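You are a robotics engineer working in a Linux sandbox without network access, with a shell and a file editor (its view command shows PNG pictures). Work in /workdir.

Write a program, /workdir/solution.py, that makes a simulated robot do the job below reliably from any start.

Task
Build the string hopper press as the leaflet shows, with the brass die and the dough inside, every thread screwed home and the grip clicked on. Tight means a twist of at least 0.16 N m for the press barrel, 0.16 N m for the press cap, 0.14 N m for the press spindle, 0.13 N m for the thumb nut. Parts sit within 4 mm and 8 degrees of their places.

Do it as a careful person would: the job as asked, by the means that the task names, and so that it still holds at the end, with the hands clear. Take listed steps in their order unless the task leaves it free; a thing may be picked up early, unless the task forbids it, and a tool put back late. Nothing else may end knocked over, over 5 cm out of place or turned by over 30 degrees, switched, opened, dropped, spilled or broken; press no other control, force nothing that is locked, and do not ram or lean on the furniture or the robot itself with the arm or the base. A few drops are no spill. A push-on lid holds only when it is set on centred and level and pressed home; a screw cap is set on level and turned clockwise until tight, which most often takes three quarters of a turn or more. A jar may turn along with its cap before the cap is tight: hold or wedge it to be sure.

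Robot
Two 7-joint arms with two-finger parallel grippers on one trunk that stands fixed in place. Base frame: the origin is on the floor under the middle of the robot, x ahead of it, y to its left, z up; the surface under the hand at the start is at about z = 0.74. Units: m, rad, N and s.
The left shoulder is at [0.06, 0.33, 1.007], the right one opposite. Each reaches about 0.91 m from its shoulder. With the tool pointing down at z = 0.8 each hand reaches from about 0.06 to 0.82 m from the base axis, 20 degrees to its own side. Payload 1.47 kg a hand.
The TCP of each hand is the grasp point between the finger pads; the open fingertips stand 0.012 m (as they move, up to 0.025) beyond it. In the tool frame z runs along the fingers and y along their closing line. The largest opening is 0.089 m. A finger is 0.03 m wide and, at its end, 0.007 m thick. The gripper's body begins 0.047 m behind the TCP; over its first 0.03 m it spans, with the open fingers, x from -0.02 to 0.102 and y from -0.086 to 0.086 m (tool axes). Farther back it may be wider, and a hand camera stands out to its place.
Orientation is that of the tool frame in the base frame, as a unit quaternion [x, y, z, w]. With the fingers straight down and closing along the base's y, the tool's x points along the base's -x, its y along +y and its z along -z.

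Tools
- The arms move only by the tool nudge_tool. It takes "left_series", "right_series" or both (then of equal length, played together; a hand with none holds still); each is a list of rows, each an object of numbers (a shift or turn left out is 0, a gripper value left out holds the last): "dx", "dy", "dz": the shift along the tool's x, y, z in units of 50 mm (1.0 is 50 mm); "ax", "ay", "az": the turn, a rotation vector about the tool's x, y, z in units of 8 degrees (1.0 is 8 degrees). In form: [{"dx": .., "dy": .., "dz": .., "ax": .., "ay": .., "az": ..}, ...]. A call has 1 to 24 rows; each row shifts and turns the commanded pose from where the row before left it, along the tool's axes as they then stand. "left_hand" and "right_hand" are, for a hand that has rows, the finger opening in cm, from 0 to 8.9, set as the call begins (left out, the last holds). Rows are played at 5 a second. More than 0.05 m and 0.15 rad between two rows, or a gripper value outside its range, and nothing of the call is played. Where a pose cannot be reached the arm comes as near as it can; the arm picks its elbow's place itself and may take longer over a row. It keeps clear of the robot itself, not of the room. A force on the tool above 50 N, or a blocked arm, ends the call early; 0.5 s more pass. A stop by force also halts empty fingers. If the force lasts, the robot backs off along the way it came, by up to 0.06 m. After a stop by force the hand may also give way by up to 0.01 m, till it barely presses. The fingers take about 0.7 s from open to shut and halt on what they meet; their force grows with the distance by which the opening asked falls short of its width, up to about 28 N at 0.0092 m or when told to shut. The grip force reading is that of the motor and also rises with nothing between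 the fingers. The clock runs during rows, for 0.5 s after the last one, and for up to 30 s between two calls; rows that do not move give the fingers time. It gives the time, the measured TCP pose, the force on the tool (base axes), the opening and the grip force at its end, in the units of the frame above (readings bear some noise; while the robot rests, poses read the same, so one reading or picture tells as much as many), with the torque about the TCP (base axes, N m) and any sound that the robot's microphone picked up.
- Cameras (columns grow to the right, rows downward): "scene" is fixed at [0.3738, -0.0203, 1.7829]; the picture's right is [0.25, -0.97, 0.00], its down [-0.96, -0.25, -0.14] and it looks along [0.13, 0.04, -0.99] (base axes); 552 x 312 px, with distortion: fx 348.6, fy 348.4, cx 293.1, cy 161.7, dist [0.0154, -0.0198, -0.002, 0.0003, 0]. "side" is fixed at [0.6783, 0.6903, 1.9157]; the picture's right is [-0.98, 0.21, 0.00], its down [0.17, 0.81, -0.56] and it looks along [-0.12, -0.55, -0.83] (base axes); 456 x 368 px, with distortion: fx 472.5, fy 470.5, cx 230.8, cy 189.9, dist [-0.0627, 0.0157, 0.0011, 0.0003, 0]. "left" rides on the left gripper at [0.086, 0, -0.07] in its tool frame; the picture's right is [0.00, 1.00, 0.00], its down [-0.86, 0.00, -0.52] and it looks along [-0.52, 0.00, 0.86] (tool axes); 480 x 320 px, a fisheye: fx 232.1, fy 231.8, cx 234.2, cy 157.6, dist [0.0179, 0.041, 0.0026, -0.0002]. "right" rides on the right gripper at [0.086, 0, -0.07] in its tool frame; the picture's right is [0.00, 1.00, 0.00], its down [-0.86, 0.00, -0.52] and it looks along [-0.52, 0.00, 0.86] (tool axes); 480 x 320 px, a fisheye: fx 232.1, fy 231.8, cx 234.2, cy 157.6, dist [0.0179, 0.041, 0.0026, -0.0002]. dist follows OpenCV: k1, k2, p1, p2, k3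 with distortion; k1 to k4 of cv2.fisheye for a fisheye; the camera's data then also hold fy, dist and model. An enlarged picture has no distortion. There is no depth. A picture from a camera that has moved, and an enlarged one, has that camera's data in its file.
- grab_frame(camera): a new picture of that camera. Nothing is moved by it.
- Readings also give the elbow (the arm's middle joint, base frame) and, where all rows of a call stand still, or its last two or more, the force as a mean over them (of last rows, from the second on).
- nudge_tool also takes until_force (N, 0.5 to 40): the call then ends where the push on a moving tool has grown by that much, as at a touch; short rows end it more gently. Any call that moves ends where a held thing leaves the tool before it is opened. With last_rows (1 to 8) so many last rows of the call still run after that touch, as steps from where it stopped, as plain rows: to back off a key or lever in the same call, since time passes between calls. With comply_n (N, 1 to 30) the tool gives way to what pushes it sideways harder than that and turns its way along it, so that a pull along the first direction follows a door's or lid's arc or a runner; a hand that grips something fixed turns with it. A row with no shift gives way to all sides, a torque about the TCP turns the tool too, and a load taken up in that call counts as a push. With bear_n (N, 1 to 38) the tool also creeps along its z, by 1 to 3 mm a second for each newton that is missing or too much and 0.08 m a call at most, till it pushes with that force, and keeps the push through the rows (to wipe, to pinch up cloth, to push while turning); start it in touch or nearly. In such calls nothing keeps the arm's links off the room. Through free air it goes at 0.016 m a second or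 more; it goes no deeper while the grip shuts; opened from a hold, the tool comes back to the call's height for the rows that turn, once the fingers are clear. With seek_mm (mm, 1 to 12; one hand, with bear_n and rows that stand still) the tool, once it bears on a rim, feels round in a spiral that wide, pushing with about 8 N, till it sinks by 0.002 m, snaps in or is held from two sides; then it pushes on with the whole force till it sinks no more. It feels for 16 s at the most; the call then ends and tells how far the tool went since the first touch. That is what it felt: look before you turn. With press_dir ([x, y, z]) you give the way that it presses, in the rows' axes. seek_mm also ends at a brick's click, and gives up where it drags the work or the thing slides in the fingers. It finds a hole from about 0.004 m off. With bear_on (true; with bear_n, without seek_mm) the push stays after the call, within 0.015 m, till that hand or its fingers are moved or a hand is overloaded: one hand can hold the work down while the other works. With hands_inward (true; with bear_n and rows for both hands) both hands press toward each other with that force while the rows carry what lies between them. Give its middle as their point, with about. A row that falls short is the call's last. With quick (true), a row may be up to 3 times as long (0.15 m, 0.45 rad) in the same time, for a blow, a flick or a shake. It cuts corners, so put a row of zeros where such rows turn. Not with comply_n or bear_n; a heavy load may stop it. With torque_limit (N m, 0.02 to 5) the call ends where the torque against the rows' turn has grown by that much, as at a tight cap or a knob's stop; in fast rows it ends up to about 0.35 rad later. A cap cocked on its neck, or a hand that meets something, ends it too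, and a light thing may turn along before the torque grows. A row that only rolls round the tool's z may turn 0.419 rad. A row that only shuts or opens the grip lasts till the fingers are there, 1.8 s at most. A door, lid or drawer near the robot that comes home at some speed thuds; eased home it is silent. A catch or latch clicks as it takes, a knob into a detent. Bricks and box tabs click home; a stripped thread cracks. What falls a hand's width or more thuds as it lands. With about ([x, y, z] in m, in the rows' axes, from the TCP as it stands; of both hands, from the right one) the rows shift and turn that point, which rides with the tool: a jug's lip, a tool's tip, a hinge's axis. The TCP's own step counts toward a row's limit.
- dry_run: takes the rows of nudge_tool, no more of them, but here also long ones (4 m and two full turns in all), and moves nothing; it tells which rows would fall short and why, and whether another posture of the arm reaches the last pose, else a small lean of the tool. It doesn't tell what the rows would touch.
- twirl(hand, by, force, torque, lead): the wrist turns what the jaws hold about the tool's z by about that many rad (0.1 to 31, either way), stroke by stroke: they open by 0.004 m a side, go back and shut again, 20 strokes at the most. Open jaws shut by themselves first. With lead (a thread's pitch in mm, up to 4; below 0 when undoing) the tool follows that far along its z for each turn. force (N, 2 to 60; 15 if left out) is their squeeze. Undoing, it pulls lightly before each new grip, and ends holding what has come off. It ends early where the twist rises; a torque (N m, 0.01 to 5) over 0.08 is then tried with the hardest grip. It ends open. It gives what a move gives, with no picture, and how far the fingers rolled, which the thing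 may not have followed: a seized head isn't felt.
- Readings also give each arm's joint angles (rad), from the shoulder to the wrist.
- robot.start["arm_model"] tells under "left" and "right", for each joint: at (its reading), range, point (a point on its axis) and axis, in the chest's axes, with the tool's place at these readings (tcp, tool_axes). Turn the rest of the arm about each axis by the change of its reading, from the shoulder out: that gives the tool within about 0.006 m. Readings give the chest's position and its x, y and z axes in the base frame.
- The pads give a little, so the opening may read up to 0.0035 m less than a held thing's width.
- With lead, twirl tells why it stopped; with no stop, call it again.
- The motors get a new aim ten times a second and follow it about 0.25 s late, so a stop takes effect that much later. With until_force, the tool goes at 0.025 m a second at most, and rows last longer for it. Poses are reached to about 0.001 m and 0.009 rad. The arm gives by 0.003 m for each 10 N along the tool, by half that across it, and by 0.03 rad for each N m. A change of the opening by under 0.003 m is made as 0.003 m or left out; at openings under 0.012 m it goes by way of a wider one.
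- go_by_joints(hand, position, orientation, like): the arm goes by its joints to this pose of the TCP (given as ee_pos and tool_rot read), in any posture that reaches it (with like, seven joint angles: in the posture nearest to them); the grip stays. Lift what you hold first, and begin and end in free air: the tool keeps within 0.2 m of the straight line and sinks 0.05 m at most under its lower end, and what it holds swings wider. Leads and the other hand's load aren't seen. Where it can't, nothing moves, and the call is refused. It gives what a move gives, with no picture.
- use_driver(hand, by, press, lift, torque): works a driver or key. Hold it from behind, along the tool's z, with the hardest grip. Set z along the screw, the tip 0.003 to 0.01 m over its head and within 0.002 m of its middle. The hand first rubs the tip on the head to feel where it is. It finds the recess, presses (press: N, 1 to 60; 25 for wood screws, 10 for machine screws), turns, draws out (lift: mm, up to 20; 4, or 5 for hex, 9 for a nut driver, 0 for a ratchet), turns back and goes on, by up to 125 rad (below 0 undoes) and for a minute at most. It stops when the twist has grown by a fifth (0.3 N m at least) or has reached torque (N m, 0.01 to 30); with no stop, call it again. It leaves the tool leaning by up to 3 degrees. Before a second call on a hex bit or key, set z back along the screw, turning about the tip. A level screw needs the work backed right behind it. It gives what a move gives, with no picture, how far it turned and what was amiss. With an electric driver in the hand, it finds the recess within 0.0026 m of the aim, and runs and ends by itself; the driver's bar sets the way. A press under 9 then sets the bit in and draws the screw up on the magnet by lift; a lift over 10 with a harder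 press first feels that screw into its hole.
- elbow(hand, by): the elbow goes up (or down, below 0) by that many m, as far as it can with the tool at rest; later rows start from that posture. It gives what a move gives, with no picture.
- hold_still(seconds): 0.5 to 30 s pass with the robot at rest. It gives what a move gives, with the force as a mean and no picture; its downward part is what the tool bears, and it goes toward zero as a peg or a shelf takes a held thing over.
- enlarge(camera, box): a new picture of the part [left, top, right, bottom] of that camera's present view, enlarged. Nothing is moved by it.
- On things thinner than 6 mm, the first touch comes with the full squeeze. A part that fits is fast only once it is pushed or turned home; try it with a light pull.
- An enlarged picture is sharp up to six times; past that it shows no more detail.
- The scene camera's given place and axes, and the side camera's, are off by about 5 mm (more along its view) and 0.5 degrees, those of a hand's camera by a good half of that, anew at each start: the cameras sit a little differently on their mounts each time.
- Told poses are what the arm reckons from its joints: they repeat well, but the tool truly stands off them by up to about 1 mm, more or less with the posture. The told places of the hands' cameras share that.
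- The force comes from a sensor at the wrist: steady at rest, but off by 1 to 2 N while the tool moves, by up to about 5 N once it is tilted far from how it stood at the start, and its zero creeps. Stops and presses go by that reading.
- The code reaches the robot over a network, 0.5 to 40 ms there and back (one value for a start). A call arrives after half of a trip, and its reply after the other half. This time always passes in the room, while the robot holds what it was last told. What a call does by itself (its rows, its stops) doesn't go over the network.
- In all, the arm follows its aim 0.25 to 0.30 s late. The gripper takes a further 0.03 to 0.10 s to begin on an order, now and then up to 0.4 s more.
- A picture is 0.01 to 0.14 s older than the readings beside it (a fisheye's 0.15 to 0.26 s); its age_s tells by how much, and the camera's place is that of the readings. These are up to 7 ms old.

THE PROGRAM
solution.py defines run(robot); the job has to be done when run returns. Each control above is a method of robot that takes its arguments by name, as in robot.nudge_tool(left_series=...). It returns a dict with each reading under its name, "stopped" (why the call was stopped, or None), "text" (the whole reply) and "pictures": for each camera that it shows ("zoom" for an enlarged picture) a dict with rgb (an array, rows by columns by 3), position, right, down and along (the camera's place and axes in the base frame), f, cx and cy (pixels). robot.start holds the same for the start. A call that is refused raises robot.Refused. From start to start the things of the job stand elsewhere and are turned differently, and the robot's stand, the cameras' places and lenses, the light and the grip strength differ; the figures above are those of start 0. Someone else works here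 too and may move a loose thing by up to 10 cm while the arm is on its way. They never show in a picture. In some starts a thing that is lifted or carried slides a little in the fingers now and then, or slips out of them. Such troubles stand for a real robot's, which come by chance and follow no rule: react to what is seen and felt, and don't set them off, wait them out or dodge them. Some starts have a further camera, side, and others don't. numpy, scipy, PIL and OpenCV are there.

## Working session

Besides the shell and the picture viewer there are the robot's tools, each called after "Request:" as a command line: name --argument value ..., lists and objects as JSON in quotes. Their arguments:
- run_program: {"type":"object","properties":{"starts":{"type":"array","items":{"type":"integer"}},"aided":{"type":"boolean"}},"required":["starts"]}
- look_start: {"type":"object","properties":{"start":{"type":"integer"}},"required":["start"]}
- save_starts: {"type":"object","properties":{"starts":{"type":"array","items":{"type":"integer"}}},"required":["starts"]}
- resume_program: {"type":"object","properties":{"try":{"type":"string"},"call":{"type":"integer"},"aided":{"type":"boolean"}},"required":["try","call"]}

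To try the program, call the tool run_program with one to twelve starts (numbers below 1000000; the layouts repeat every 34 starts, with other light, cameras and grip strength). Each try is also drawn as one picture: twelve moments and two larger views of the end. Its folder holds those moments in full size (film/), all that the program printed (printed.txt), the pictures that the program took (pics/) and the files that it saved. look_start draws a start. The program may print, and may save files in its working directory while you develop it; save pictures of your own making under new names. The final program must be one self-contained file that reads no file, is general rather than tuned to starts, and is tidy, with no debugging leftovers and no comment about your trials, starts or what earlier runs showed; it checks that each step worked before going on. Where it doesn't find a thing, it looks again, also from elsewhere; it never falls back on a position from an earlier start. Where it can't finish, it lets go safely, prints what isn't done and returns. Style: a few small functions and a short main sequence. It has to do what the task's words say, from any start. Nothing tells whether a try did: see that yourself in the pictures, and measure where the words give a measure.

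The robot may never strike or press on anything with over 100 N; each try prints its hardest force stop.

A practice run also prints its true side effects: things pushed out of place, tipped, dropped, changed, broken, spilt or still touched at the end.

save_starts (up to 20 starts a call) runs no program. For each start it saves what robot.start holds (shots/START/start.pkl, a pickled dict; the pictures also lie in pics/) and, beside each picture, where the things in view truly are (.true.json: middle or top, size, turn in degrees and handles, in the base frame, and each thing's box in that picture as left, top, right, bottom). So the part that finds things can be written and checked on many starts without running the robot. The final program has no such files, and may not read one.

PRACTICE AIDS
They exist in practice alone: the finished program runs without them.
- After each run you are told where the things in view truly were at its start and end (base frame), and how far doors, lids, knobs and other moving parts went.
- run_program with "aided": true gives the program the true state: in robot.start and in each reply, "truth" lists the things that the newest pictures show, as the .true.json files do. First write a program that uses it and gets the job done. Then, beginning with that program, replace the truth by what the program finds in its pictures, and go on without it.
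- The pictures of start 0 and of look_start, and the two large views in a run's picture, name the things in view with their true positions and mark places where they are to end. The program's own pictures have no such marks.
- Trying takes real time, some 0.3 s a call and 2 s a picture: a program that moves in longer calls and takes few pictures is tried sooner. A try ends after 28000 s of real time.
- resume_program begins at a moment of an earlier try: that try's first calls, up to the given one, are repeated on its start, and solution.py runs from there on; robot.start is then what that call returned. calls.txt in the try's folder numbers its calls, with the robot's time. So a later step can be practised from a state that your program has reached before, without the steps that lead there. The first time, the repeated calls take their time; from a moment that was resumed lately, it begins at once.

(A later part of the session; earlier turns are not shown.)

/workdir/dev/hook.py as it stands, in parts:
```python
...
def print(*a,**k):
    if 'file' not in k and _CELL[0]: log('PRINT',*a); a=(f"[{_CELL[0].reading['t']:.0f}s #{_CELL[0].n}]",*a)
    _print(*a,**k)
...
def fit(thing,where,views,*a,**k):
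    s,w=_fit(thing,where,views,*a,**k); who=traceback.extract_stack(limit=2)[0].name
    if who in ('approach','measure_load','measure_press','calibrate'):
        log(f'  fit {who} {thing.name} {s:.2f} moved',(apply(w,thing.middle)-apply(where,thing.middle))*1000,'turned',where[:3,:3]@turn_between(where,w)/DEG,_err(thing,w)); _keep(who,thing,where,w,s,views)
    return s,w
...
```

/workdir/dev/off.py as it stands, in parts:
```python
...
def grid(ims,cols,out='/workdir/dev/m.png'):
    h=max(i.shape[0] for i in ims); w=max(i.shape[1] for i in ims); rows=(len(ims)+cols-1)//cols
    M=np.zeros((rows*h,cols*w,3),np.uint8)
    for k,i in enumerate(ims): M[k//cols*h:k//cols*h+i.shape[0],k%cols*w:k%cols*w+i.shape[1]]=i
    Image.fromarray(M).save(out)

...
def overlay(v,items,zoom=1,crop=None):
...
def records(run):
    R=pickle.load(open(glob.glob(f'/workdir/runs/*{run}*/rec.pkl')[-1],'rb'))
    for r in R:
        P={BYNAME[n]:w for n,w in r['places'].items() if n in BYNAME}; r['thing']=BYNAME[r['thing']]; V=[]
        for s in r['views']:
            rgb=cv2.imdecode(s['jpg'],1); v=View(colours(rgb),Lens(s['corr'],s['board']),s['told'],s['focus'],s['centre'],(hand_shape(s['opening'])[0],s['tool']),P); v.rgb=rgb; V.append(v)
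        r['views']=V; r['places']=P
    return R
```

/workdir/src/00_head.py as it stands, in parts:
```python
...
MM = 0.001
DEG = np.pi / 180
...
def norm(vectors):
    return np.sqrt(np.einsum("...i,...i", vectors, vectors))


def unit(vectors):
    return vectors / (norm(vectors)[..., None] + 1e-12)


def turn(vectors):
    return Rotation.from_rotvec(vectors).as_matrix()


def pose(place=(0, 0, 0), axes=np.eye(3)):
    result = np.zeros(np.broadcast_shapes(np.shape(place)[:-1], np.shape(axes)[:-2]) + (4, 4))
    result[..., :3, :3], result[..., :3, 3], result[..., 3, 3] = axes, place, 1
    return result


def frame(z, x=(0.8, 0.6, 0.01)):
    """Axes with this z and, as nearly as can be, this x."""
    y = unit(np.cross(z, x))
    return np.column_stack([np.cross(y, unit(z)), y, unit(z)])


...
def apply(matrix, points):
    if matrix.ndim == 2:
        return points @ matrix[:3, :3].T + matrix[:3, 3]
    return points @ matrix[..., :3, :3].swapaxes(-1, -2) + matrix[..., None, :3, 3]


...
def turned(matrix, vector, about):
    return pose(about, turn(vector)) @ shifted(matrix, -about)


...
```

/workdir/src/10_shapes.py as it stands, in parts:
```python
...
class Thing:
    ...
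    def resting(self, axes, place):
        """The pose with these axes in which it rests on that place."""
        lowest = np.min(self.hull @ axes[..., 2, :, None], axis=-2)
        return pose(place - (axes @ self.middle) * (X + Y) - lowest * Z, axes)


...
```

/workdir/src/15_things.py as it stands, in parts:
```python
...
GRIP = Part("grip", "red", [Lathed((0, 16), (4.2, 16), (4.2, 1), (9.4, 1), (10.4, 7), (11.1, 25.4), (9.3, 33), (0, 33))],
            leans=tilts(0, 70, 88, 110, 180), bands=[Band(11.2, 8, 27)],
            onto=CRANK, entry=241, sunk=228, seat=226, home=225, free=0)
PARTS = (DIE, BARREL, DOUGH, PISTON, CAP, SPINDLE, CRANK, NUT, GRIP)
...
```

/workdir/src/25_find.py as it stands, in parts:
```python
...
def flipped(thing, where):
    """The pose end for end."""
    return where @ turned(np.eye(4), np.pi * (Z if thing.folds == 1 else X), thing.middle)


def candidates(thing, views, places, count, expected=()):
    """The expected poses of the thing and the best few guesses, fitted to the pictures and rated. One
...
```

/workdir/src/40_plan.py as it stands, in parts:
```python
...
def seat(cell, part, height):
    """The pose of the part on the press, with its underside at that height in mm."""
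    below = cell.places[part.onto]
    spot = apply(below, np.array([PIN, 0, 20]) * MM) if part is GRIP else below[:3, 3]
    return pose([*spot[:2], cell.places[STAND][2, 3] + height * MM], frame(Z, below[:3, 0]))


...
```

View /workdir/dev/m.png

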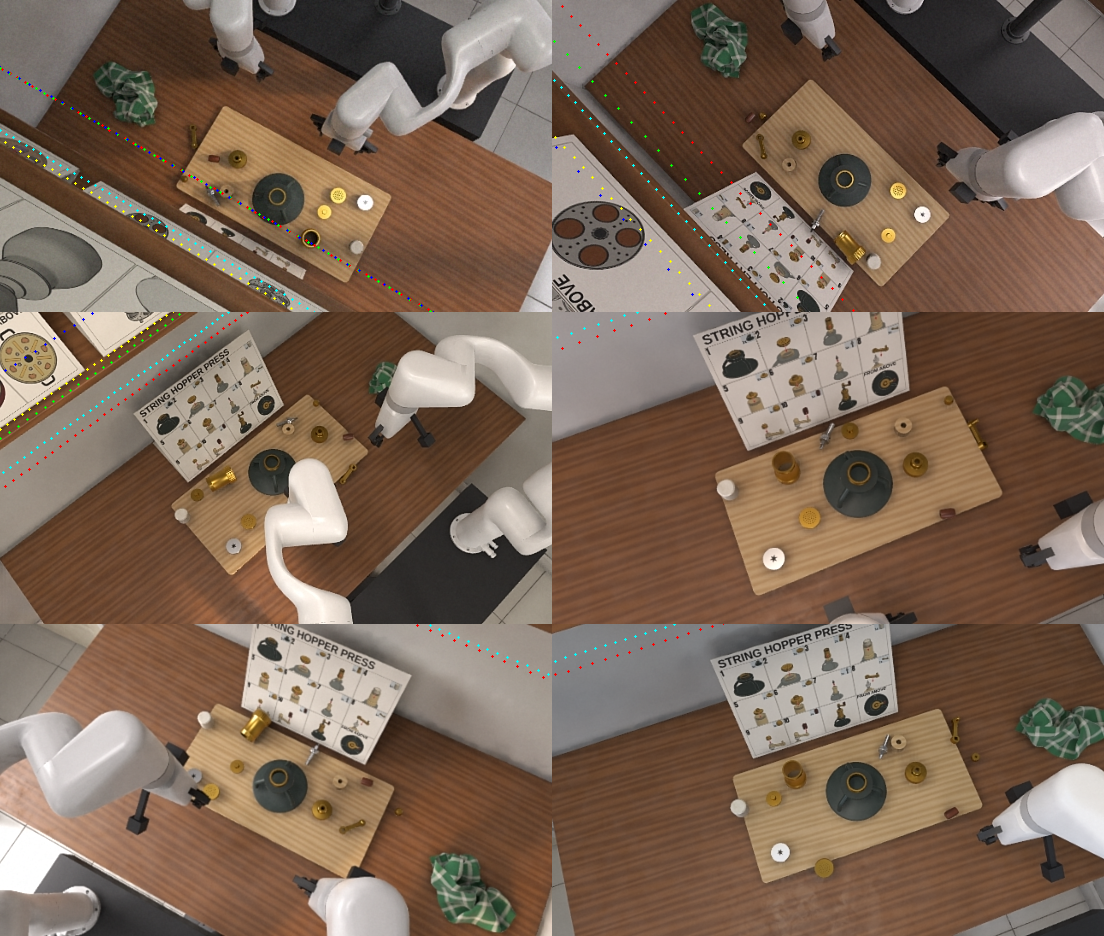

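```bash
cd /workdir && for s in 1 2 4 6 7; do echo "== $s"; grep -B2 "PRINT" runs/026_start$s/log.txt | grep -v "^--" | cut -c1-185 | head -24; done; sed -n '/#7[0-3][0-9]\]/p' runs/026_start7/log.txt | cut -c1-185 | head -12
```

```text
== 1
[189s #109]   fit measure_load barrel 0.90 moved [-0.7  3.1  1.6] turned [ 0.1 -0.1 -0.1] ERR [ 0.   2.6 -0. ]
[189s #110]   fit measure_press brass die 0.02 moved [-2.2 -1.6  0. ] turned [ 0. -0. -0.] ERR [-2.8  1.   0.4]
[189s #110] PRINT Trouble: the brass die is not where it was
[192s #113] refused go_by_joints it found no way there; nothing moved
[219s #120]   stop nudge_tool stopped in row 4 (left hand): the force on the tool changed by as much as was asked; the commanded pose now li
[222s #122] PRINT Trouble: no free way for the left arm
[489s #238]   seen dough [0.38, 0.29, 0.29, 0.4] [612.1   2.1 894.6] tilt 168.9 yaw 89 moved [-0.  -5.   0.4] ERR [-1.1 -3.3  1. ]
[489s #238] plan_hold right dough none cpu 5
[489s #238] PRINT Trouble: no way to take hold of the dough
[551s #270]   seen dough [0.5, 0.48, 0.13, 0.49] [602.    2.9 850.6] tilt 16.9 yaw 89 moved [-0.7  1.6 -0.8] ERR [-1.6  1.3 -0.3]
[551s #270] plan_hold left dough none cpu 6
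[551s #270] PRINT Trouble: no way to take hold of the dough
[618s #302]   seen dough [0.42, 0.24, 0.27, 0.45] [612.    1.8 895.2] tilt 169.6 yaw 86 moved [ 0.8 -4.5  2.3] ERR [-1.  -3.1  1.5]
[618s #302] plan_hold right dough none cpu 6
[618s #302] PRINT Trouble: no way to take hold of the dough
[684s #334]   seen dough [0.46, 0.37, 0.19, 0.45] [606.6  -1.7 850.9] tilt 9.7 yaw 90 moved [ 1.1 -3.8 -0.4] ERR [-0.2 -3.7  0.6]
[684s #334] plan_hold right dough none cpu 5
[684s #334] PRINT Trouble: no way to take hold of the dough
== 2
[1040s #425]   fit measure_load grip 0.58 moved [0.2 0.1 0.1] turned [ 2.  -0.1  0.1] ERR [ 0.2 -0.3 -0.4]
[1040s #426]   fit measure_press crank 0.21 moved [-0.   0.1  0. ] turned [ 0. -0.  0.] ERR [ 0.2  0.3 -0.7]
[1040s #426] PRINT Trouble: the crank is not where it was
== 4
[384s #197] lower left True off [ 0.6  0.2 -0. ] force [-0.2  0.1 -0.9] cpu 0
[392s #205]   seen piston [0.12, 0.27, 0.27, 0.24] [549.   87.8 895.3] tilt 15.3 yaw 152 moved [-1.2  2.4  1.6] ERR [-2.3  0.   0.6]
[392s #205] PRINT Trouble: the piston is not where it was
[447s #241] mount piston
[455s #247]   seen piston [0.37, 0.31, 0.24, 0.23] [549.9  89.2 896.1] tilt 11.1 yaw 117 moved [1.  3.4 2.5] ERR [-0.1  1.1  1.6]
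[455s #247] PRINT Trouble: the piston is not where it was
[521s #283] mount piston
[528s #289]   seen piston [0.36, 0.33, 0.25, 0.2] [549.9  88.9 895.9] tilt 11.3 yaw 117 moved [1.1 3.2 2.3] ERR [0.1 0.8 1.4]
[528s #289] PRINT Trouble: the piston is not where it was
[615s #347] lower left True off [-0.  -0.1 -0.6] force [ 0.   0.  -0.9] cpu 0
[624s #355]   seen piston [0.43, 0.32, 0.32, 0.34] [548.6  85.9 894.7] tilt 3.8 yaw 86 moved [-1.  -2.2  1.3] ERR [-1.1 -3.1  0.3]
[624s #355] PRINT Trouble: the piston is not where it was
[680s #391] mount piston
[688s #397]   seen piston [0.33, 0.4, 0.32, 0.36] [549.6  89.  897.8] tilt 2.8 yaw 114 moved [0.6 1.3 4.4] ERR [0.5 0.5 3.5]
[688s #397] PRINT Trouble: the piston is not where it was
== 6
[192s #112]   fit measure_load barrel 1.27 moved [-1.3  1.4 -1.2] turned [-0.   0.3 -0. ] ERR [-0.9  1.4  0.3]
[192s #113]   fit measure_press brass die 0.37 moved [ 0.7  2.3 -0. ] turned [-0. -0. -0.] ERR [-0.1  4.1 -0.4]
[192s #113] PRINT Trouble: the brass die is not where it was
[243s #137] mount barrel
[264s #143]   seen barrel [0.21, 0.12, 0.07, 0.07, 0.07, 0.06, -0.0] [ 613.2 -158.5  751.7] tilt 16.9 yaw -1 moved [-0.6 -0.7  0.5] ERR [ 237.4 -182.1   10.4]
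[264s #143] PRINT Trouble: the barrel is not where it was
== 7
[825s #388]    ['heard: thud']
[832s #395]   seen thumb nut [0.19, 0.09, -0.14, 0.2] [612.9   9.4 997.1] tilt 173.4 yaw -60 moved [-2.4 -3.4 -5.2] ERR [  32.7 -158.   228.2]
[832s #395] PRINT Trouble: the thumb nut is not where it was
[892s #430]   fit measure_load thumb nut 0.52 moved [1.6 0.  0.5] turned [ 1.5  0.9 -0. ] ERR [ 1.5 -0.1 -0.9]
[892s #431]   fit measure_press spindle 0.00 moved [0. 0. 0.] turned [0. 0. 0.] ERR [ 1.2  0.3 -0.3]
[892s #431] PRINT Trouble: the spindle is not where it was
[1229s #543]   fit measure_load grip 0.50 moved [-0.3  0.3  0.9] turned [-7.5 -1.   0.1] ERR [ 0.4  3.1 -1.9]
[1229s #544]   fit measure_press crank 0.32 moved [ 1.  -3.3 -0. ] turned [-0.  -0.   0.1] ERR [-2.4  2.4 -5.8]
[1229s #544] PRINT Trouble: the crank is not where it was
[1308s #591]   fit measure_load grip 0.41 moved [ 0.2 -0.2 -1.2] turned [5.7 0.8 0.1] ERR [ 0.1  0.5 -1.8]
[1308s #592]   fit measure_press crank 0.37 moved [ 1.3 -2.9 -0. ] turned [-0.  -0.   0.4] ERR [-2.   0.3 -5.5]
[1308s #592] PRINT Trouble: the crank is not where it was
[1501s #731] plan_rest right [439.9 -90.  739.1] tilt 0.4 yaw 149 cpu 0
[1510s #734]   stop nudge_tool stopped in row 4 (right hand): the force on the tool changed by as much as was asked; the commanded pose now l
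[1513s #736] PRINT Trouble: the grip does not stay in place
[1459s #701]   seen grip [0.77, 0.67, 0.38, 0.31, 0.33, 0.28, 0.67] [440.2 -89.8 739.2] tilt 0.1 yaw 23 moved [ 0.5  0.2 -0.1] ERR [ 1.2  0.2 -0.8]
[1459s #701] plan_hold right grip cost 0.8 w 22/34 lean 0 slant 0 tip [-0.   0.   5.5] cpu 2
[1467s #706]   fit approach grip 0.73 moved [-0.4  0.2  0. ] turned [-0. -0. -0.] ERR [ 0.8  0.4 -0.7]
[1472s #709] grasp right w 22.3 f 27.8 cpu 0
[1473s #710] plan_seat right None cpu 0
[1473s #710] set_down right
[1473s #710] plan_rest right [440. -90. 739.] tilt 0.0 yaw 49 cpu 0
[1478s #713]   stop nudge_tool stopped in row 4 (right hand): the force on the tool changed by as much as was asked; the commanded pose now l
[1488s #723]   seen grip [0.73, 0.37, 0.63, 0.29, 0.37, 0.32, 0.63] [440.  -89.3 739.2] tilt 0.2 yaw 44 moved [ 0.2 -0.   0.1] ERR [-0.  -0.3 -0.8]
[1488s #723] plan_hold right grip cost 0.8 w 22/34 lean 0 slant 0 tip [0.  0.  5.5] cpu 2
[1495s #727]   fit approach grip 0.68 moved [0.3 0.1 0. ] turned [-0.  0.  0.] ERR [ 0.3 -0.2 -0.7]
[1500s #730] grasp right w 22.3 f 28.3 cpu 0
```

```bash
cd /workdir && cat > dev/rec.py <<'EOF'
# usage: rec.py [full] RUN:n,n,name RUN:...   -> dev/m.png
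import sys; sys.path.insert(0,'/workdir/dev')
from off import *
ims=[]; full='full' in sys.argv
for arg in [a for a in sys.argv[1:] if ':' in a]:
    run,keys=arg.split(':'); keys=keys.split(','); seen=set()
    for r in records(run):
        if (str(r['n']) in keys or r['thing'].name in keys) and (r['n'],r['thing']) not in seen:
            seen.add((r['n'],r['thing']))
            for v in r['views']:
                im=overlay(v,[(r['thing'],r['where'])],2,crop=250) if not full else cv2.resize(overlay(v,[(r['thing'],r['where'])],2),(320,320),interpolation=cv2.INTER_AREA)
                cv2.putText(im,f"{run[-2:]} {r['n']} {r['tag'][:9]} {r['score']:.2f}",(3,14),0,0.5,(255,255,255),1); ims.append(im)
grid(ims[:16 if full else 20],min(len(ims),4 if full else 5))
EOF
sed -i "s#glob.glob(f'/workdir/runs/\*{run}\*/rec.pkl')\[-1\]#glob.glob(f'/workdir/runs/*{run}/rec.pkl')[-1]#" dev/off.py
python dev/rec.py full 026_start5:90 026_start2:426 026_start7:431,544,592,543 026_start4:205,247,355; grep -A12 "mount thumb" runs/026_start7/log.txt | cut -c1-170 | head -20;  grep -n "crank" runs/026_start7/log.txt | grep -v recogn | cut -c1-170 | tail -12
```

```text
[727s #328] mount thumb nut
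[737s #335]   seen thumb nut [0.91, 0.65, 0.68, 0.84, 0.85, 0.58, 0.56] [ 611.1 -262.2  759. ] tilt 178.2 yaw -126 moved [0.3 0.  2. ] ERR [ 0.9 -0.   1. ]
[737s #335] plan_hold right thumb nut cost 15.5 w 22/34 lean 14 slant 165 tip [-5.3  4.4 11.2] cpu 3
[754s #344]   seen thumb nut [0.92, 0.63, 0.68, 0.63, 0.61, 0.59, 0.63] [ 611.6 -262.   758.3] tilt 178.7 yaw -128 moved [ 0.7 -0.2 -0.6] ERR [ 1.7 -0.2  0.4]
[754s #344] plan_hold left thumb nut cost 16.5 w 22/34 lean 31 slant 150 tip [ 0.3 -0.4  7.1] cpu 1
[767s #350]   fit approach thumb nut 0.88 moved [-0.8  0.2  0. ] turned [-0.  0. -0.] ERR [0.9 0.1 0.4]
[771s #353] grasp right w 21.2 f 27.7 cpu 0
[773s #354] plan_seat right None cpu 0
[773s #354] set_down right
[773s #354] plan_rest right [ 500.  -258.8  752.6] tilt 100.2 yaw -168 cpu 0
[780s #358]   stop nudge_tool stopped in row 4 (right hand): the force on the tool changed by as much as was asked; the commanded pose now l
[789s #367]   seen thumb nut [0.63, 0.52, 0.45, 0.56, 0.56, 0.52, 0.66] [ 497.1 -247.3  748.5] tilt 75.3 yaw -167 moved [-3.2 -6.5 -0.9] ERR [ 0.7 -3.9  0.8]
[789s #367] plan_hold right thumb nut cost 3.9 w 22/34 lean 60 slant 15 tip [-8.4 -7.2  1.2] cpu 1
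--
[847s #406] mount thumb nut
[859s #413]   seen thumb nut [0.78, 0.45, 0.54, 0.49, 0.49, 0.48, 0.52] [589.2 175.1 760.7] tilt 90.9 yaw -46 moved [ 0.1 -1.3 -0.8] ERR [1.7 0.9 0.5]
[859s #413] plan_hold left thumb nut cost 7.0 w 22/34 lean 16 slant 75 tip [ 0.1 -4.  13.5] cpu 1
[864s #417]   fit approach thumb nut 0.71 moved [-0.3  0.  -0. ] turned [-0.  0. -0.] ERR [1.3 1.  0.5]
[868s #420] grasp left w 22.0 f 28.0 cpu 0
[870s #421] plan_seat left [616.2  13.3 984.5] tilt 0.0 yaw 120 cpu 0
110:[727s #328]   seen crank [1.02, 1.02, 1.01, 0.57] [616.8  14.  968.5] tilt 7.7 yaw -146 moved [ 0.3 -1.5 -1.9] ERR [ 1.2  0.3 -0.9]
177:[1174s #514]   seen crank [0.7, 0.66, 0.41, 0.62] [616.5  13.6 966.7] tilt 9.6 yaw -144 moved [ 0.2 -1.5 -2.8] ERR [-0.7 -0.2 -5.8]
185:[1204s #534]   fit measure_press crank 0.69 moved [1.3 1.8 0. ] turned [ 0. -0. -0.] ERR [ 0.6  1.6 -5.8]
189:[1229s #544]   fit measure_press crank 0.32 moved [ 1.  -3.3 -0. ] turned [-0.  -0.   0.1] ERR [-2.4  2.4 -5.8]
190:[1229s #544] PRINT Trouble: the crank is not where it was
198:[1284s #573]   seen crank [0.54, 0.54, 0.33, 0.53] [617.7  13.6 967.9] tilt 11.5 yaw -142 moved [ 0.1 -2.4  0.3] ERR [-3.3  3.2 -5.4]
206:[1308s #592]   fit measure_press crank 0.37 moved [ 1.3 -2.9 -0. ] turned [-0.  -0.   0.4] ERR [-2.   0.3 -5.5]
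207:[1308s #592] PRINT Trouble: the crank is not where it was
215:[1344s #616]   seen crank [0.46, 0.51, 0.58, 0.65] [577.2 -28.4 967.9] tilt 6.2 yaw 48 moved [ 3.3 -3.6  6.5] ERR [ 0.  -0.4  1.1]
269:[1536s #754]   seen crank [0.77, 0.75, 0.5, 1.05] [616.1  13.1 967. ] tilt 0.1 yaw -132 moved [-0.1  0.5 -1.5] ERR [-0.1  0.1 -0.4]
277:[1563s #773]   fit measure_press crank 0.89 moved [ 0.  -0.2  0. ] turned [0.  0.  0.3] ERR [-0.1 -0.1 -0.4]
288:[1608s #802] end ['brass die', 'barrel', 'dough', 'piston', 'cap', 'spindle', 'crank', 'thumb nut', 'grip']
```

View /workdir/dev/m.png

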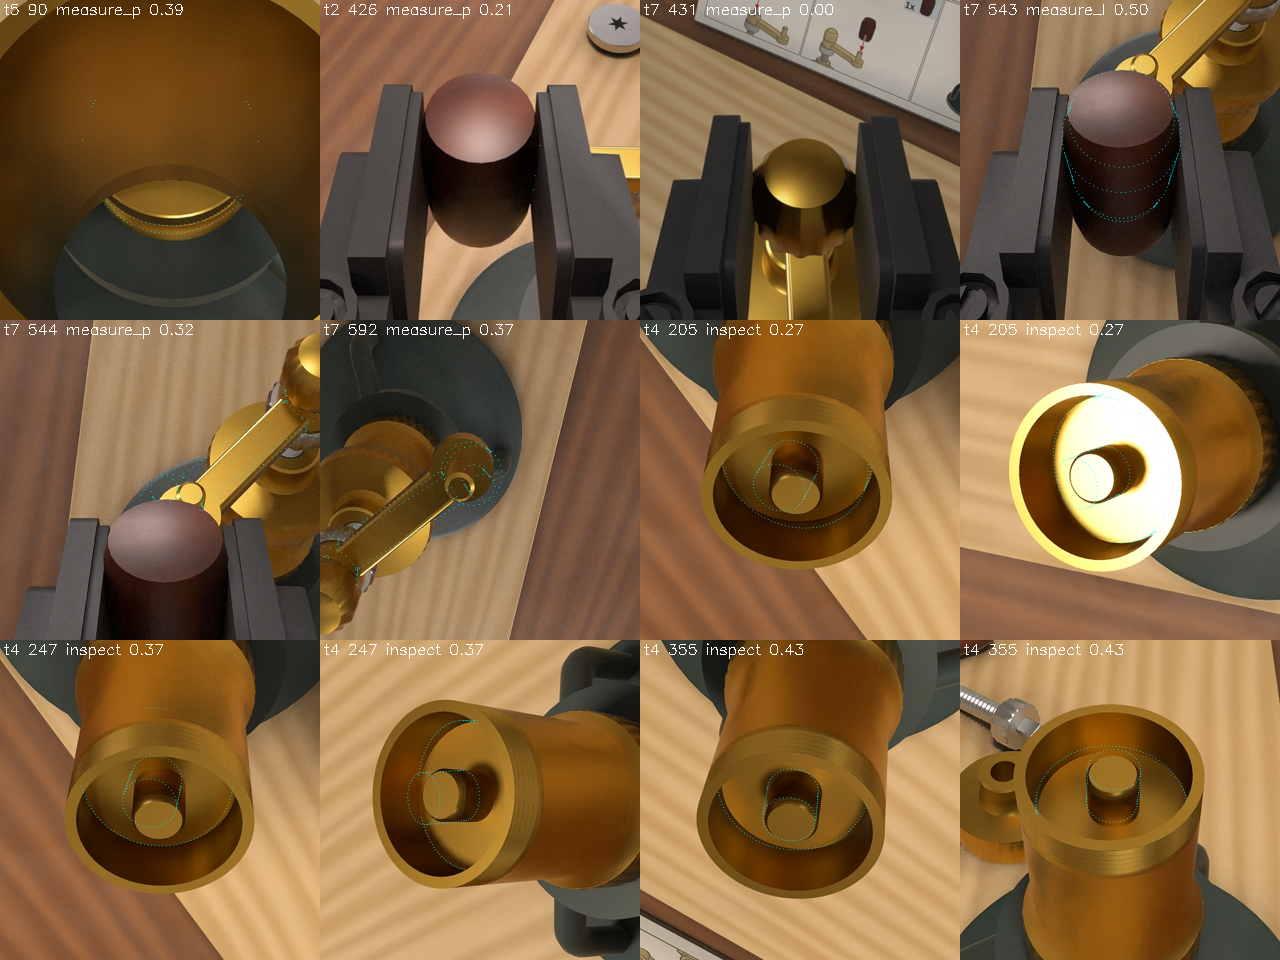

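```bash
cd /workdir && cat > dev/t_seat.py <<'EOF'
import sys; sys.path.insert(0,'/workdir/dev')
from off import *
np.set_printoptions(precision=1)
class C: pass
for run in sys.argv[1:]:
    R=records(run); out={}
    for r in R:
        th=r['thing']
        if r['tag']!='inspect' or r['guess'][2,3]<0.83: continue
        c=C(); c.places={**r['places']}; V=r['views']
        def best(th,reach,slack,hs=None,x=r['guess'][:3,0]):
            return max((fit(th,pose(seat(c,th,h)[:3,3],frame(Z,turn(Z*a*DEG)@x)),V,reach*MM,slack) for h in hs or {th.seat,th.home} for a in ((-36,-18,0,18,36) if th.folds else (0,))),key=first)
        s=f"{r['n']} {r['score']:.2f}"
        for reach,slack in ((3.5,(1.5,2,0.3,10)),(1.5,(1.5,1,0.3,10))):
            sc,w=best(th,reach,slack); s+=f" |{sc:.2f} {norm(apply(w,th.middle)-r['truth']['centre'])*1000:.1f}"
        k=PARTS.index(th)
        if k<8 and PARTS[k+1] is not GRIP:
            c.places[th]=r['where']; nx=PARTS[k+1]
            for v in V: v.places={**v.places,th:r['where']}
            s+=f" next {best(nx,3.5,(1.5,2,0.3,10))[0]:.2f}"
        out.setdefault(th.name,[]).append(s)
    for k in out: print(run[-2:],k[-5:],' ;  '.join(out[k][:3]),flush=True)
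EOF
export OMP_NUM_THREADS=1 OPENBLAS_NUM_THREADS=1; (timeout 550 python dev/t_seat.py 026_start4 026_start7 > /tmp/a.txt 2>&1 & timeout 550 python dev/t_seat.py 026_start2 026_start8 > /tmp/b.txt 2>&1; wait); cat /tmp/a.txt /tmp/b.txt; sed -n '/#367\]/,/#395\]/p' runs/026_start7/log.txt | cut -c1-160
```

```text
t4 s die 88 0.78 |0.77 2.4 |0.77 2.4 next 0.08
t4 arrel 119 1.03 |1.03 2.6 |1.02 2.6 next 0.22 ;  134 1.00 |1.00 2.5 |1.01 2.6 next 0.25
t4 dough 174 0.73 |1.07 3.3 |1.08 3.3 next -0.05
t4 iston 205 0.27 |0.63 3.1 |0.63 2.9 next 0.02 ;  247 0.37 |0.71 3.2 |0.69 3.1 next 0.01 ;  289 0.36 |0.76 2.9 |0.76 2.9 next 0.01
t4 cap 472 0.92 |0.91 1.4 |0.91 1.4 next 0.08 ;  487 0.96 |0.96 0.9 |0.96 1.0 next 0.02
t4 indle 519 0.83 |0.83 2.0 |0.82 2.0 next 0.08 ;  534 0.87 |0.86 1.4 |0.87 1.5 next 0.05
t4 crank 566 1.04 |0.51 1.3 |0.50 2.2 next 0.47 ;  618 0.98 |0.97 1.6 |0.43 4.6 next 0.76
t4 b nut 596 0.69 |0.68 1.3 |0.68 1.3 ;  612 0.71 |0.71 1.7 |0.71 1.7
t4 grip 656 0.59 |0.58 1.0 |0.58 1.0 ;  670 0.57 |0.58 1.4 |0.58 1.4
t7 s die 91 0.77 |0.78 1.2 |0.78 1.2 next 0.02
t7 arrel 123 0.93 |0.93 1.7 |0.93 1.9 next 0.22 ;  138 0.98 |0.98 1.7 |0.97 1.9 next 0.23
t7 dough 168 1.06 |1.07 2.2 |1.06 2.2 next -0.14
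t7 iston 199 0.45 |0.72 1.0 |0.73 1.0 next 0.01
t7 cap 231 0.99 |0.99 0.9 |0.98 0.9 next 0.04 ;  247 0.95 |0.95 0.8 |0.94 0.8 next 0.10
t7 indle 279 0.78 |0.78 0.6 |0.77 0.7 next 0.13 ;  294 0.81 |0.80 0.7 |0.80 0.8 next 0.05
t7 crank 328 1.02 |0.45 2.0 |0.43 1.6 next 0.37 ;  514 0.70 |0.54 2.6 |0.57 1.0 next 0.73 ;  573 0.54 |0.43 2.9 |0.42 3.5 next 0.74
t7 b nut 395 0.20 |0.19 274.9 |0.22 277.8 ;  490 0.63 |0.63 1.9 |0.63 1.8 ;  507 0.60 |0.63 2.0 |0.63 2.0
t7 grip 787 0.63 |0.63 0.6 |0.63 0.6 ;  801 0.67 |0.67 0.6 |0.67 0.6
t2 s die 93 0.81 |0.81 1.4 |0.81 1.4 next 0.14
t2 arrel 147 0.98 |0.98 1.8 |0.96 2.0 next 0.35 ;  162 1.00 |1.00 2.0 |0.99 2.0 next 0.38
t2 dough 192 1.12 |1.12 1.6 |1.12 1.5 next 0.09
t2 iston 223 0.61 |0.71 1.9 |0.83 1.6 next 0.17
t2 cap 255 0.96 |0.95 0.7 |0.95 0.6 next 0.05 ;  270 0.90 |0.89 0.4 |0.88 0.6 next -0.01
t2 indle 301 0.84 |0.83 2.0 |0.83 2.0 next 0.10 ;  317 0.80 |0.79 0.6 |0.79 0.5 next 0.10
t2 crank 350 1.00 |0.46 1.8 |0.44 2.6 next 0.70 ;  406 1.00 |1.00 0.7 |1.00 0.7 next 0.71 ;  455 1.01 |1.01 0.7 |1.01 0.7 next 0.71
t2 b nut 383 0.67 |0.67 1.2 |0.67 0.7 ;  399 0.67 |0.69 0.7 |0.69 0.7
t2 grip 490 0.62 |0.62 0.8 |0.62 0.7 ;  502 0.60 |0.60 1.0 |0.61 0.7
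t8 s die 90 0.77 |0.77 2.7 |0.77 2.7 next 0.16
t8 arrel 131 0.95 |0.95 1.9 |0.93 2.1 next 0.26 ;  146 0.93 |0.93 2.2 |0.93 2.2 next 0.31
t8 dough 176 1.07 |1.07 2.4 |1.07 2.4 next -0.06
t8 iston 207 0.74 |0.73 1.2 |0.73 1.3 next 0.09
t8 cap 239 0.89 |0.86 1.5 |0.88 1.5 next 0.03 ;  254 0.91 |0.91 1.1 |0.91 1.4 next 0.05
t8 indle 286 0.70 |0.70 1.4 |0.71 1.4 next 0.14 ;  301 0.78 |0.78 1.5 |0.78 1.5 next 0.12
t8 crank 333 0.99 |0.41 3.5 |0.45 3.3 next 0.45 ;  357 0.98 |0.49 2.0 |0.48 3.4 next 0.42 ;  409 0.94 |0.94 1.9 |0.94 1.9 next 0.71
t8 b nut 387 0.61 |0.60 1.9 |0.60 1.8 ;  403 0.64 |0.66 2.2 |0.66 2.1
t8 grip 444 0.57 |0.59 2.3 |0.60 2.2 ;  454 0.63 |0.64 1.9 |0.64 1.7
[789s #367]   seen thumb nut [0.63, 0.52, 0.45, 0.56, 0.56, 0.52, 0.66] [ 497.1 -247.3  748.5] tilt 75.3 yaw -167 moved [-3.2 -6.5 -0.9] ERR [ 0.7 -3.9  0.8]
[789s #367] plan_hold right thumb nut cost 3.9 w 22/34 lean 60 slant 15 tip [-8.4 -7.2  1.2] cpu 1
[796s #372]   fit approach thumb nut 0.50 moved [-0.2  0.6  0. ] turned [-0.   0.   0.1] ERR [ 0.5 -3.3  0.8]
[800s #375] grasp right w 22.0 f 28.2 cpu 0
[802s #376] plan_seat right [616.6  13.  984.5] tilt 0.0 yaw -60 cpu 0
[802s #376] set_on right
[806s #380]   fit measure_load thumb nut 0.30 moved [-0.1 -1.   0.2] turned [-1.   2.7 -0.1] ERR [ 1.2 -2.6  3.8]
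[806s #381]   fit measure_press spindle 0.49 moved [-0.4  0.4  0. ] turned [0. 0. 0.] ERR [ 1.2  0.3 -0.3]
[812s #385]   stop nudge_tool stopped in row 3 (right hand): the force on the tool changed by as much as was asked; the commanded pose now l
[823s #386]   stop nudge_tool stopped in row 3 (right hand): it sank and bears again, or is held from two sides; the commanded pose is now t
[824s #387] lower right True off [-1.7 13.4 -2.7] force [-1.  0.  0.] cpu 0
[825s #388]    ['heard: thud']
[832s #395]   seen thumb nut [0.19, 0.09, -0.14, 0.2] [612.9   9.4 997.1] tilt 173.4 yaw -60 moved [-2.4 -3.4 -5.2] ERR [  32.7 -158.   228.2]
```

```bash
cd /workdir && python dev/rec.py 026_start7:335,367,372,380,413,417,430,701,706; python - <<'EOF'
import sys; sys.path.insert(0,'/workdir/dev')
from off import *
for r in records('026_start7'):
    if r['n'] in (367,380,413): print(r['n'],r['tag'],round(r['score'],2),r['truth'] and {k:r['truth'][k] for k in ('centre','tilt','yaw')})
EOF
```

```text
367 inspect 0.66 {'centre': [0.496, -0.252, 0.75], 'tilt': 90, 'yaw': -180.0}
380 measure_load 0.3 {'centre': [0.648, 0.003, 1.02], 'tilt': 165, 'yaw': -109.0}
413 inspect 0.78 {'centre': [0.581, 0.168, 0.76], 'tilt': 90, 'yaw': -46.0}
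```

View /workdir/dev/m.png

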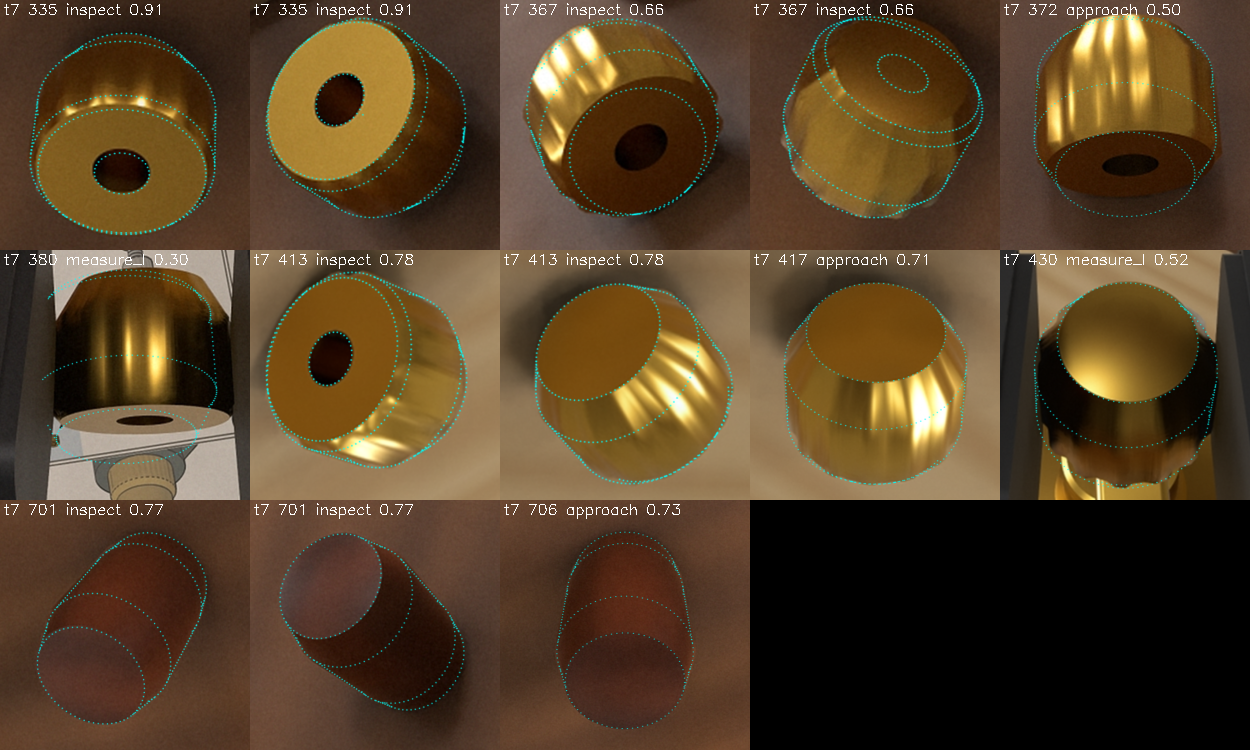

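```bash
cd /workdir && cat > dev/t6.py <<'EOF'
import sys; sys.path.insert(0,'/workdir/dev')
from off import *
np.set_printoptions(precision=1)
R=records('026_start7')
for r in R:
    if r['n']==367:
        V=r['views']; th=r['thing']; w=r['where']
        def show(tag,s,w): print(tag,round(s,2),(apply(w,th.middle)-r['truth']['centre'])*1000,w[:3,2]*10)
        for s,_,w2 in candidates(th,V,r['places'],5,[r['guess']]): show('c',s,w2)
        for base in (w,flipped(th,w)):
            for v in ([0,0,0],Z*15,-Z*15,unit(np.cross(Z,w[:3,2]))*15,-unit(np.cross(Z,w[:3,2]))*15):
                t=time.time(); s,w2=fit(th,turned(base,np.array(v)*DEG,apply(base,th.middle)),V,4*MM,(10,2,10,15)); show('r',s,w2)
        print(time.time()-t)
        for a in range(-180,180,20):
            g=th.resting(turn(Z*a*DEG)@turn(X*90*DEG),np.array([.497,-.252,.74])); s,w2=fit(th,g,V,4*MM,(10,2,3,15)); show(a,s,w2)
        print([v.eye*1000 for v in V])
EOF
export OMP_NUM_THREADS=1 OPENBLAS_NUM_THREADS=1; python dev/t6.py
```

```text
c 0.63 [ 0.9 -0.3  0.4] [ 0.4  9.6 -2.8]
c 0.52 [ 0.8 -1.5  1.8] [-0.2  4.   9.2]
c 0.45 [ 1.2 -2.   1.8] [ 2.9 -1.6  9.4]
c 0.56 [ 0.5 -2.1 -1.2] [-2.7  1.4 -9.5]
c 0.56 [ 1.  -2.7 -1.6] [ 0.5 -4.8 -8.8]
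c 0.52 [ 0.9 -1.9  1.7] [ 0.3  0.4 10. ]
c 0.66 [ 0.7 -3.9  0.8] [-0.5 -9.7  2.5]
r 0.66 [ 0.8 -3.9  0.8] [-0.2 -9.7  2.5]
r 0.64 [ 1.1 -4.   0.7] [ 1.1 -9.6  2.4]
r 0.55 [ 0.6 -3.9  0.6] [-2.1 -9.5  2.3]
r 0.57 [ 0.7 -4.1  0.4] [ -0.3 -10.   -0.8]
r 0.63 [ 0.7 -3.8  1.1] [-0.2 -9.2  3.9]
r 0.65 [ 0.8 -0.3  0.4] [ 0.1  9.8 -2.2]
r 0.67 [ 0.7 -0.3  0.6] [-0.9  9.9 -1.2]
r 0.64 [ 1.  -0.4  0.5] [ 1.3  9.7 -2. ]
r 0.76 [ 0.8 -0.3  0.6] [ 0.2 10.   0. ]
r 0.62 [ 0.8 -0.3  0.1] [ 0.1  9.2 -3.8]
0.11702322959899902
-180 0.78 [ 0.8 -0.3  0.7] [ 0.1 10.  -0.1]
-160 0.77 [ 0.9 -0.3  0.7] [-0.4 10.   0. ]
-140 0.53 [ 0.7 -0.5  0.6] [-4.5  8.9 -0. ]
-120 0.46 [-0.3 -2.2  0.2] [-9.4  3.3  0. ]
-100 0.43 [-0.2 -2.3  0.2] [-9.8  2.2  0.1]
-80 0.46 [-0.2 -2.3 -0.1] [-9.7 -2.4  0.3]
-60 0.48 [-0.2 -2.7  0.2] [-9.2 -3.8  0.1]
-40 0.51 [ 0.3 -3.7  0.3] [-3.3 -9.4  0. ]
-20 0.59 [ 0.6 -3.9  0.4] [ -0.8 -10.    0. ]
0 0.59 [ 0.7 -4.   0.4] [ -0.3 -10.   -0. ]
20 0.6 [ 1.  -4.   0.4] [  0.7 -10.   -0.2]
40 0.47 [ 1.5 -3.3  0.4] [ 5.2 -8.5 -0.2]
60 0.49 [ 2.  -2.6  0.4] [ 9.1 -4.2  0.2]
80 0.48 [ 2.3 -2.3  0.4] [ 9.7 -2.3 -0. ]
100 0.45 [ 2.6 -2.2  0.3] [9.8 1.9 0.2]
120 0.46 [ 2.2 -1.6  0.2] [9.3 3.7 0.2]
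140 0.43 [ 2.1 -0.3  0. ] [6.2 7.8 0.1]
160 0.75 [ 0.9 -0.3  0.6] [ 0.4 10.   0.1]
[array([ 501.6, -426.5,  902.9]), array([499.7, -68.5, 899. ])]
```

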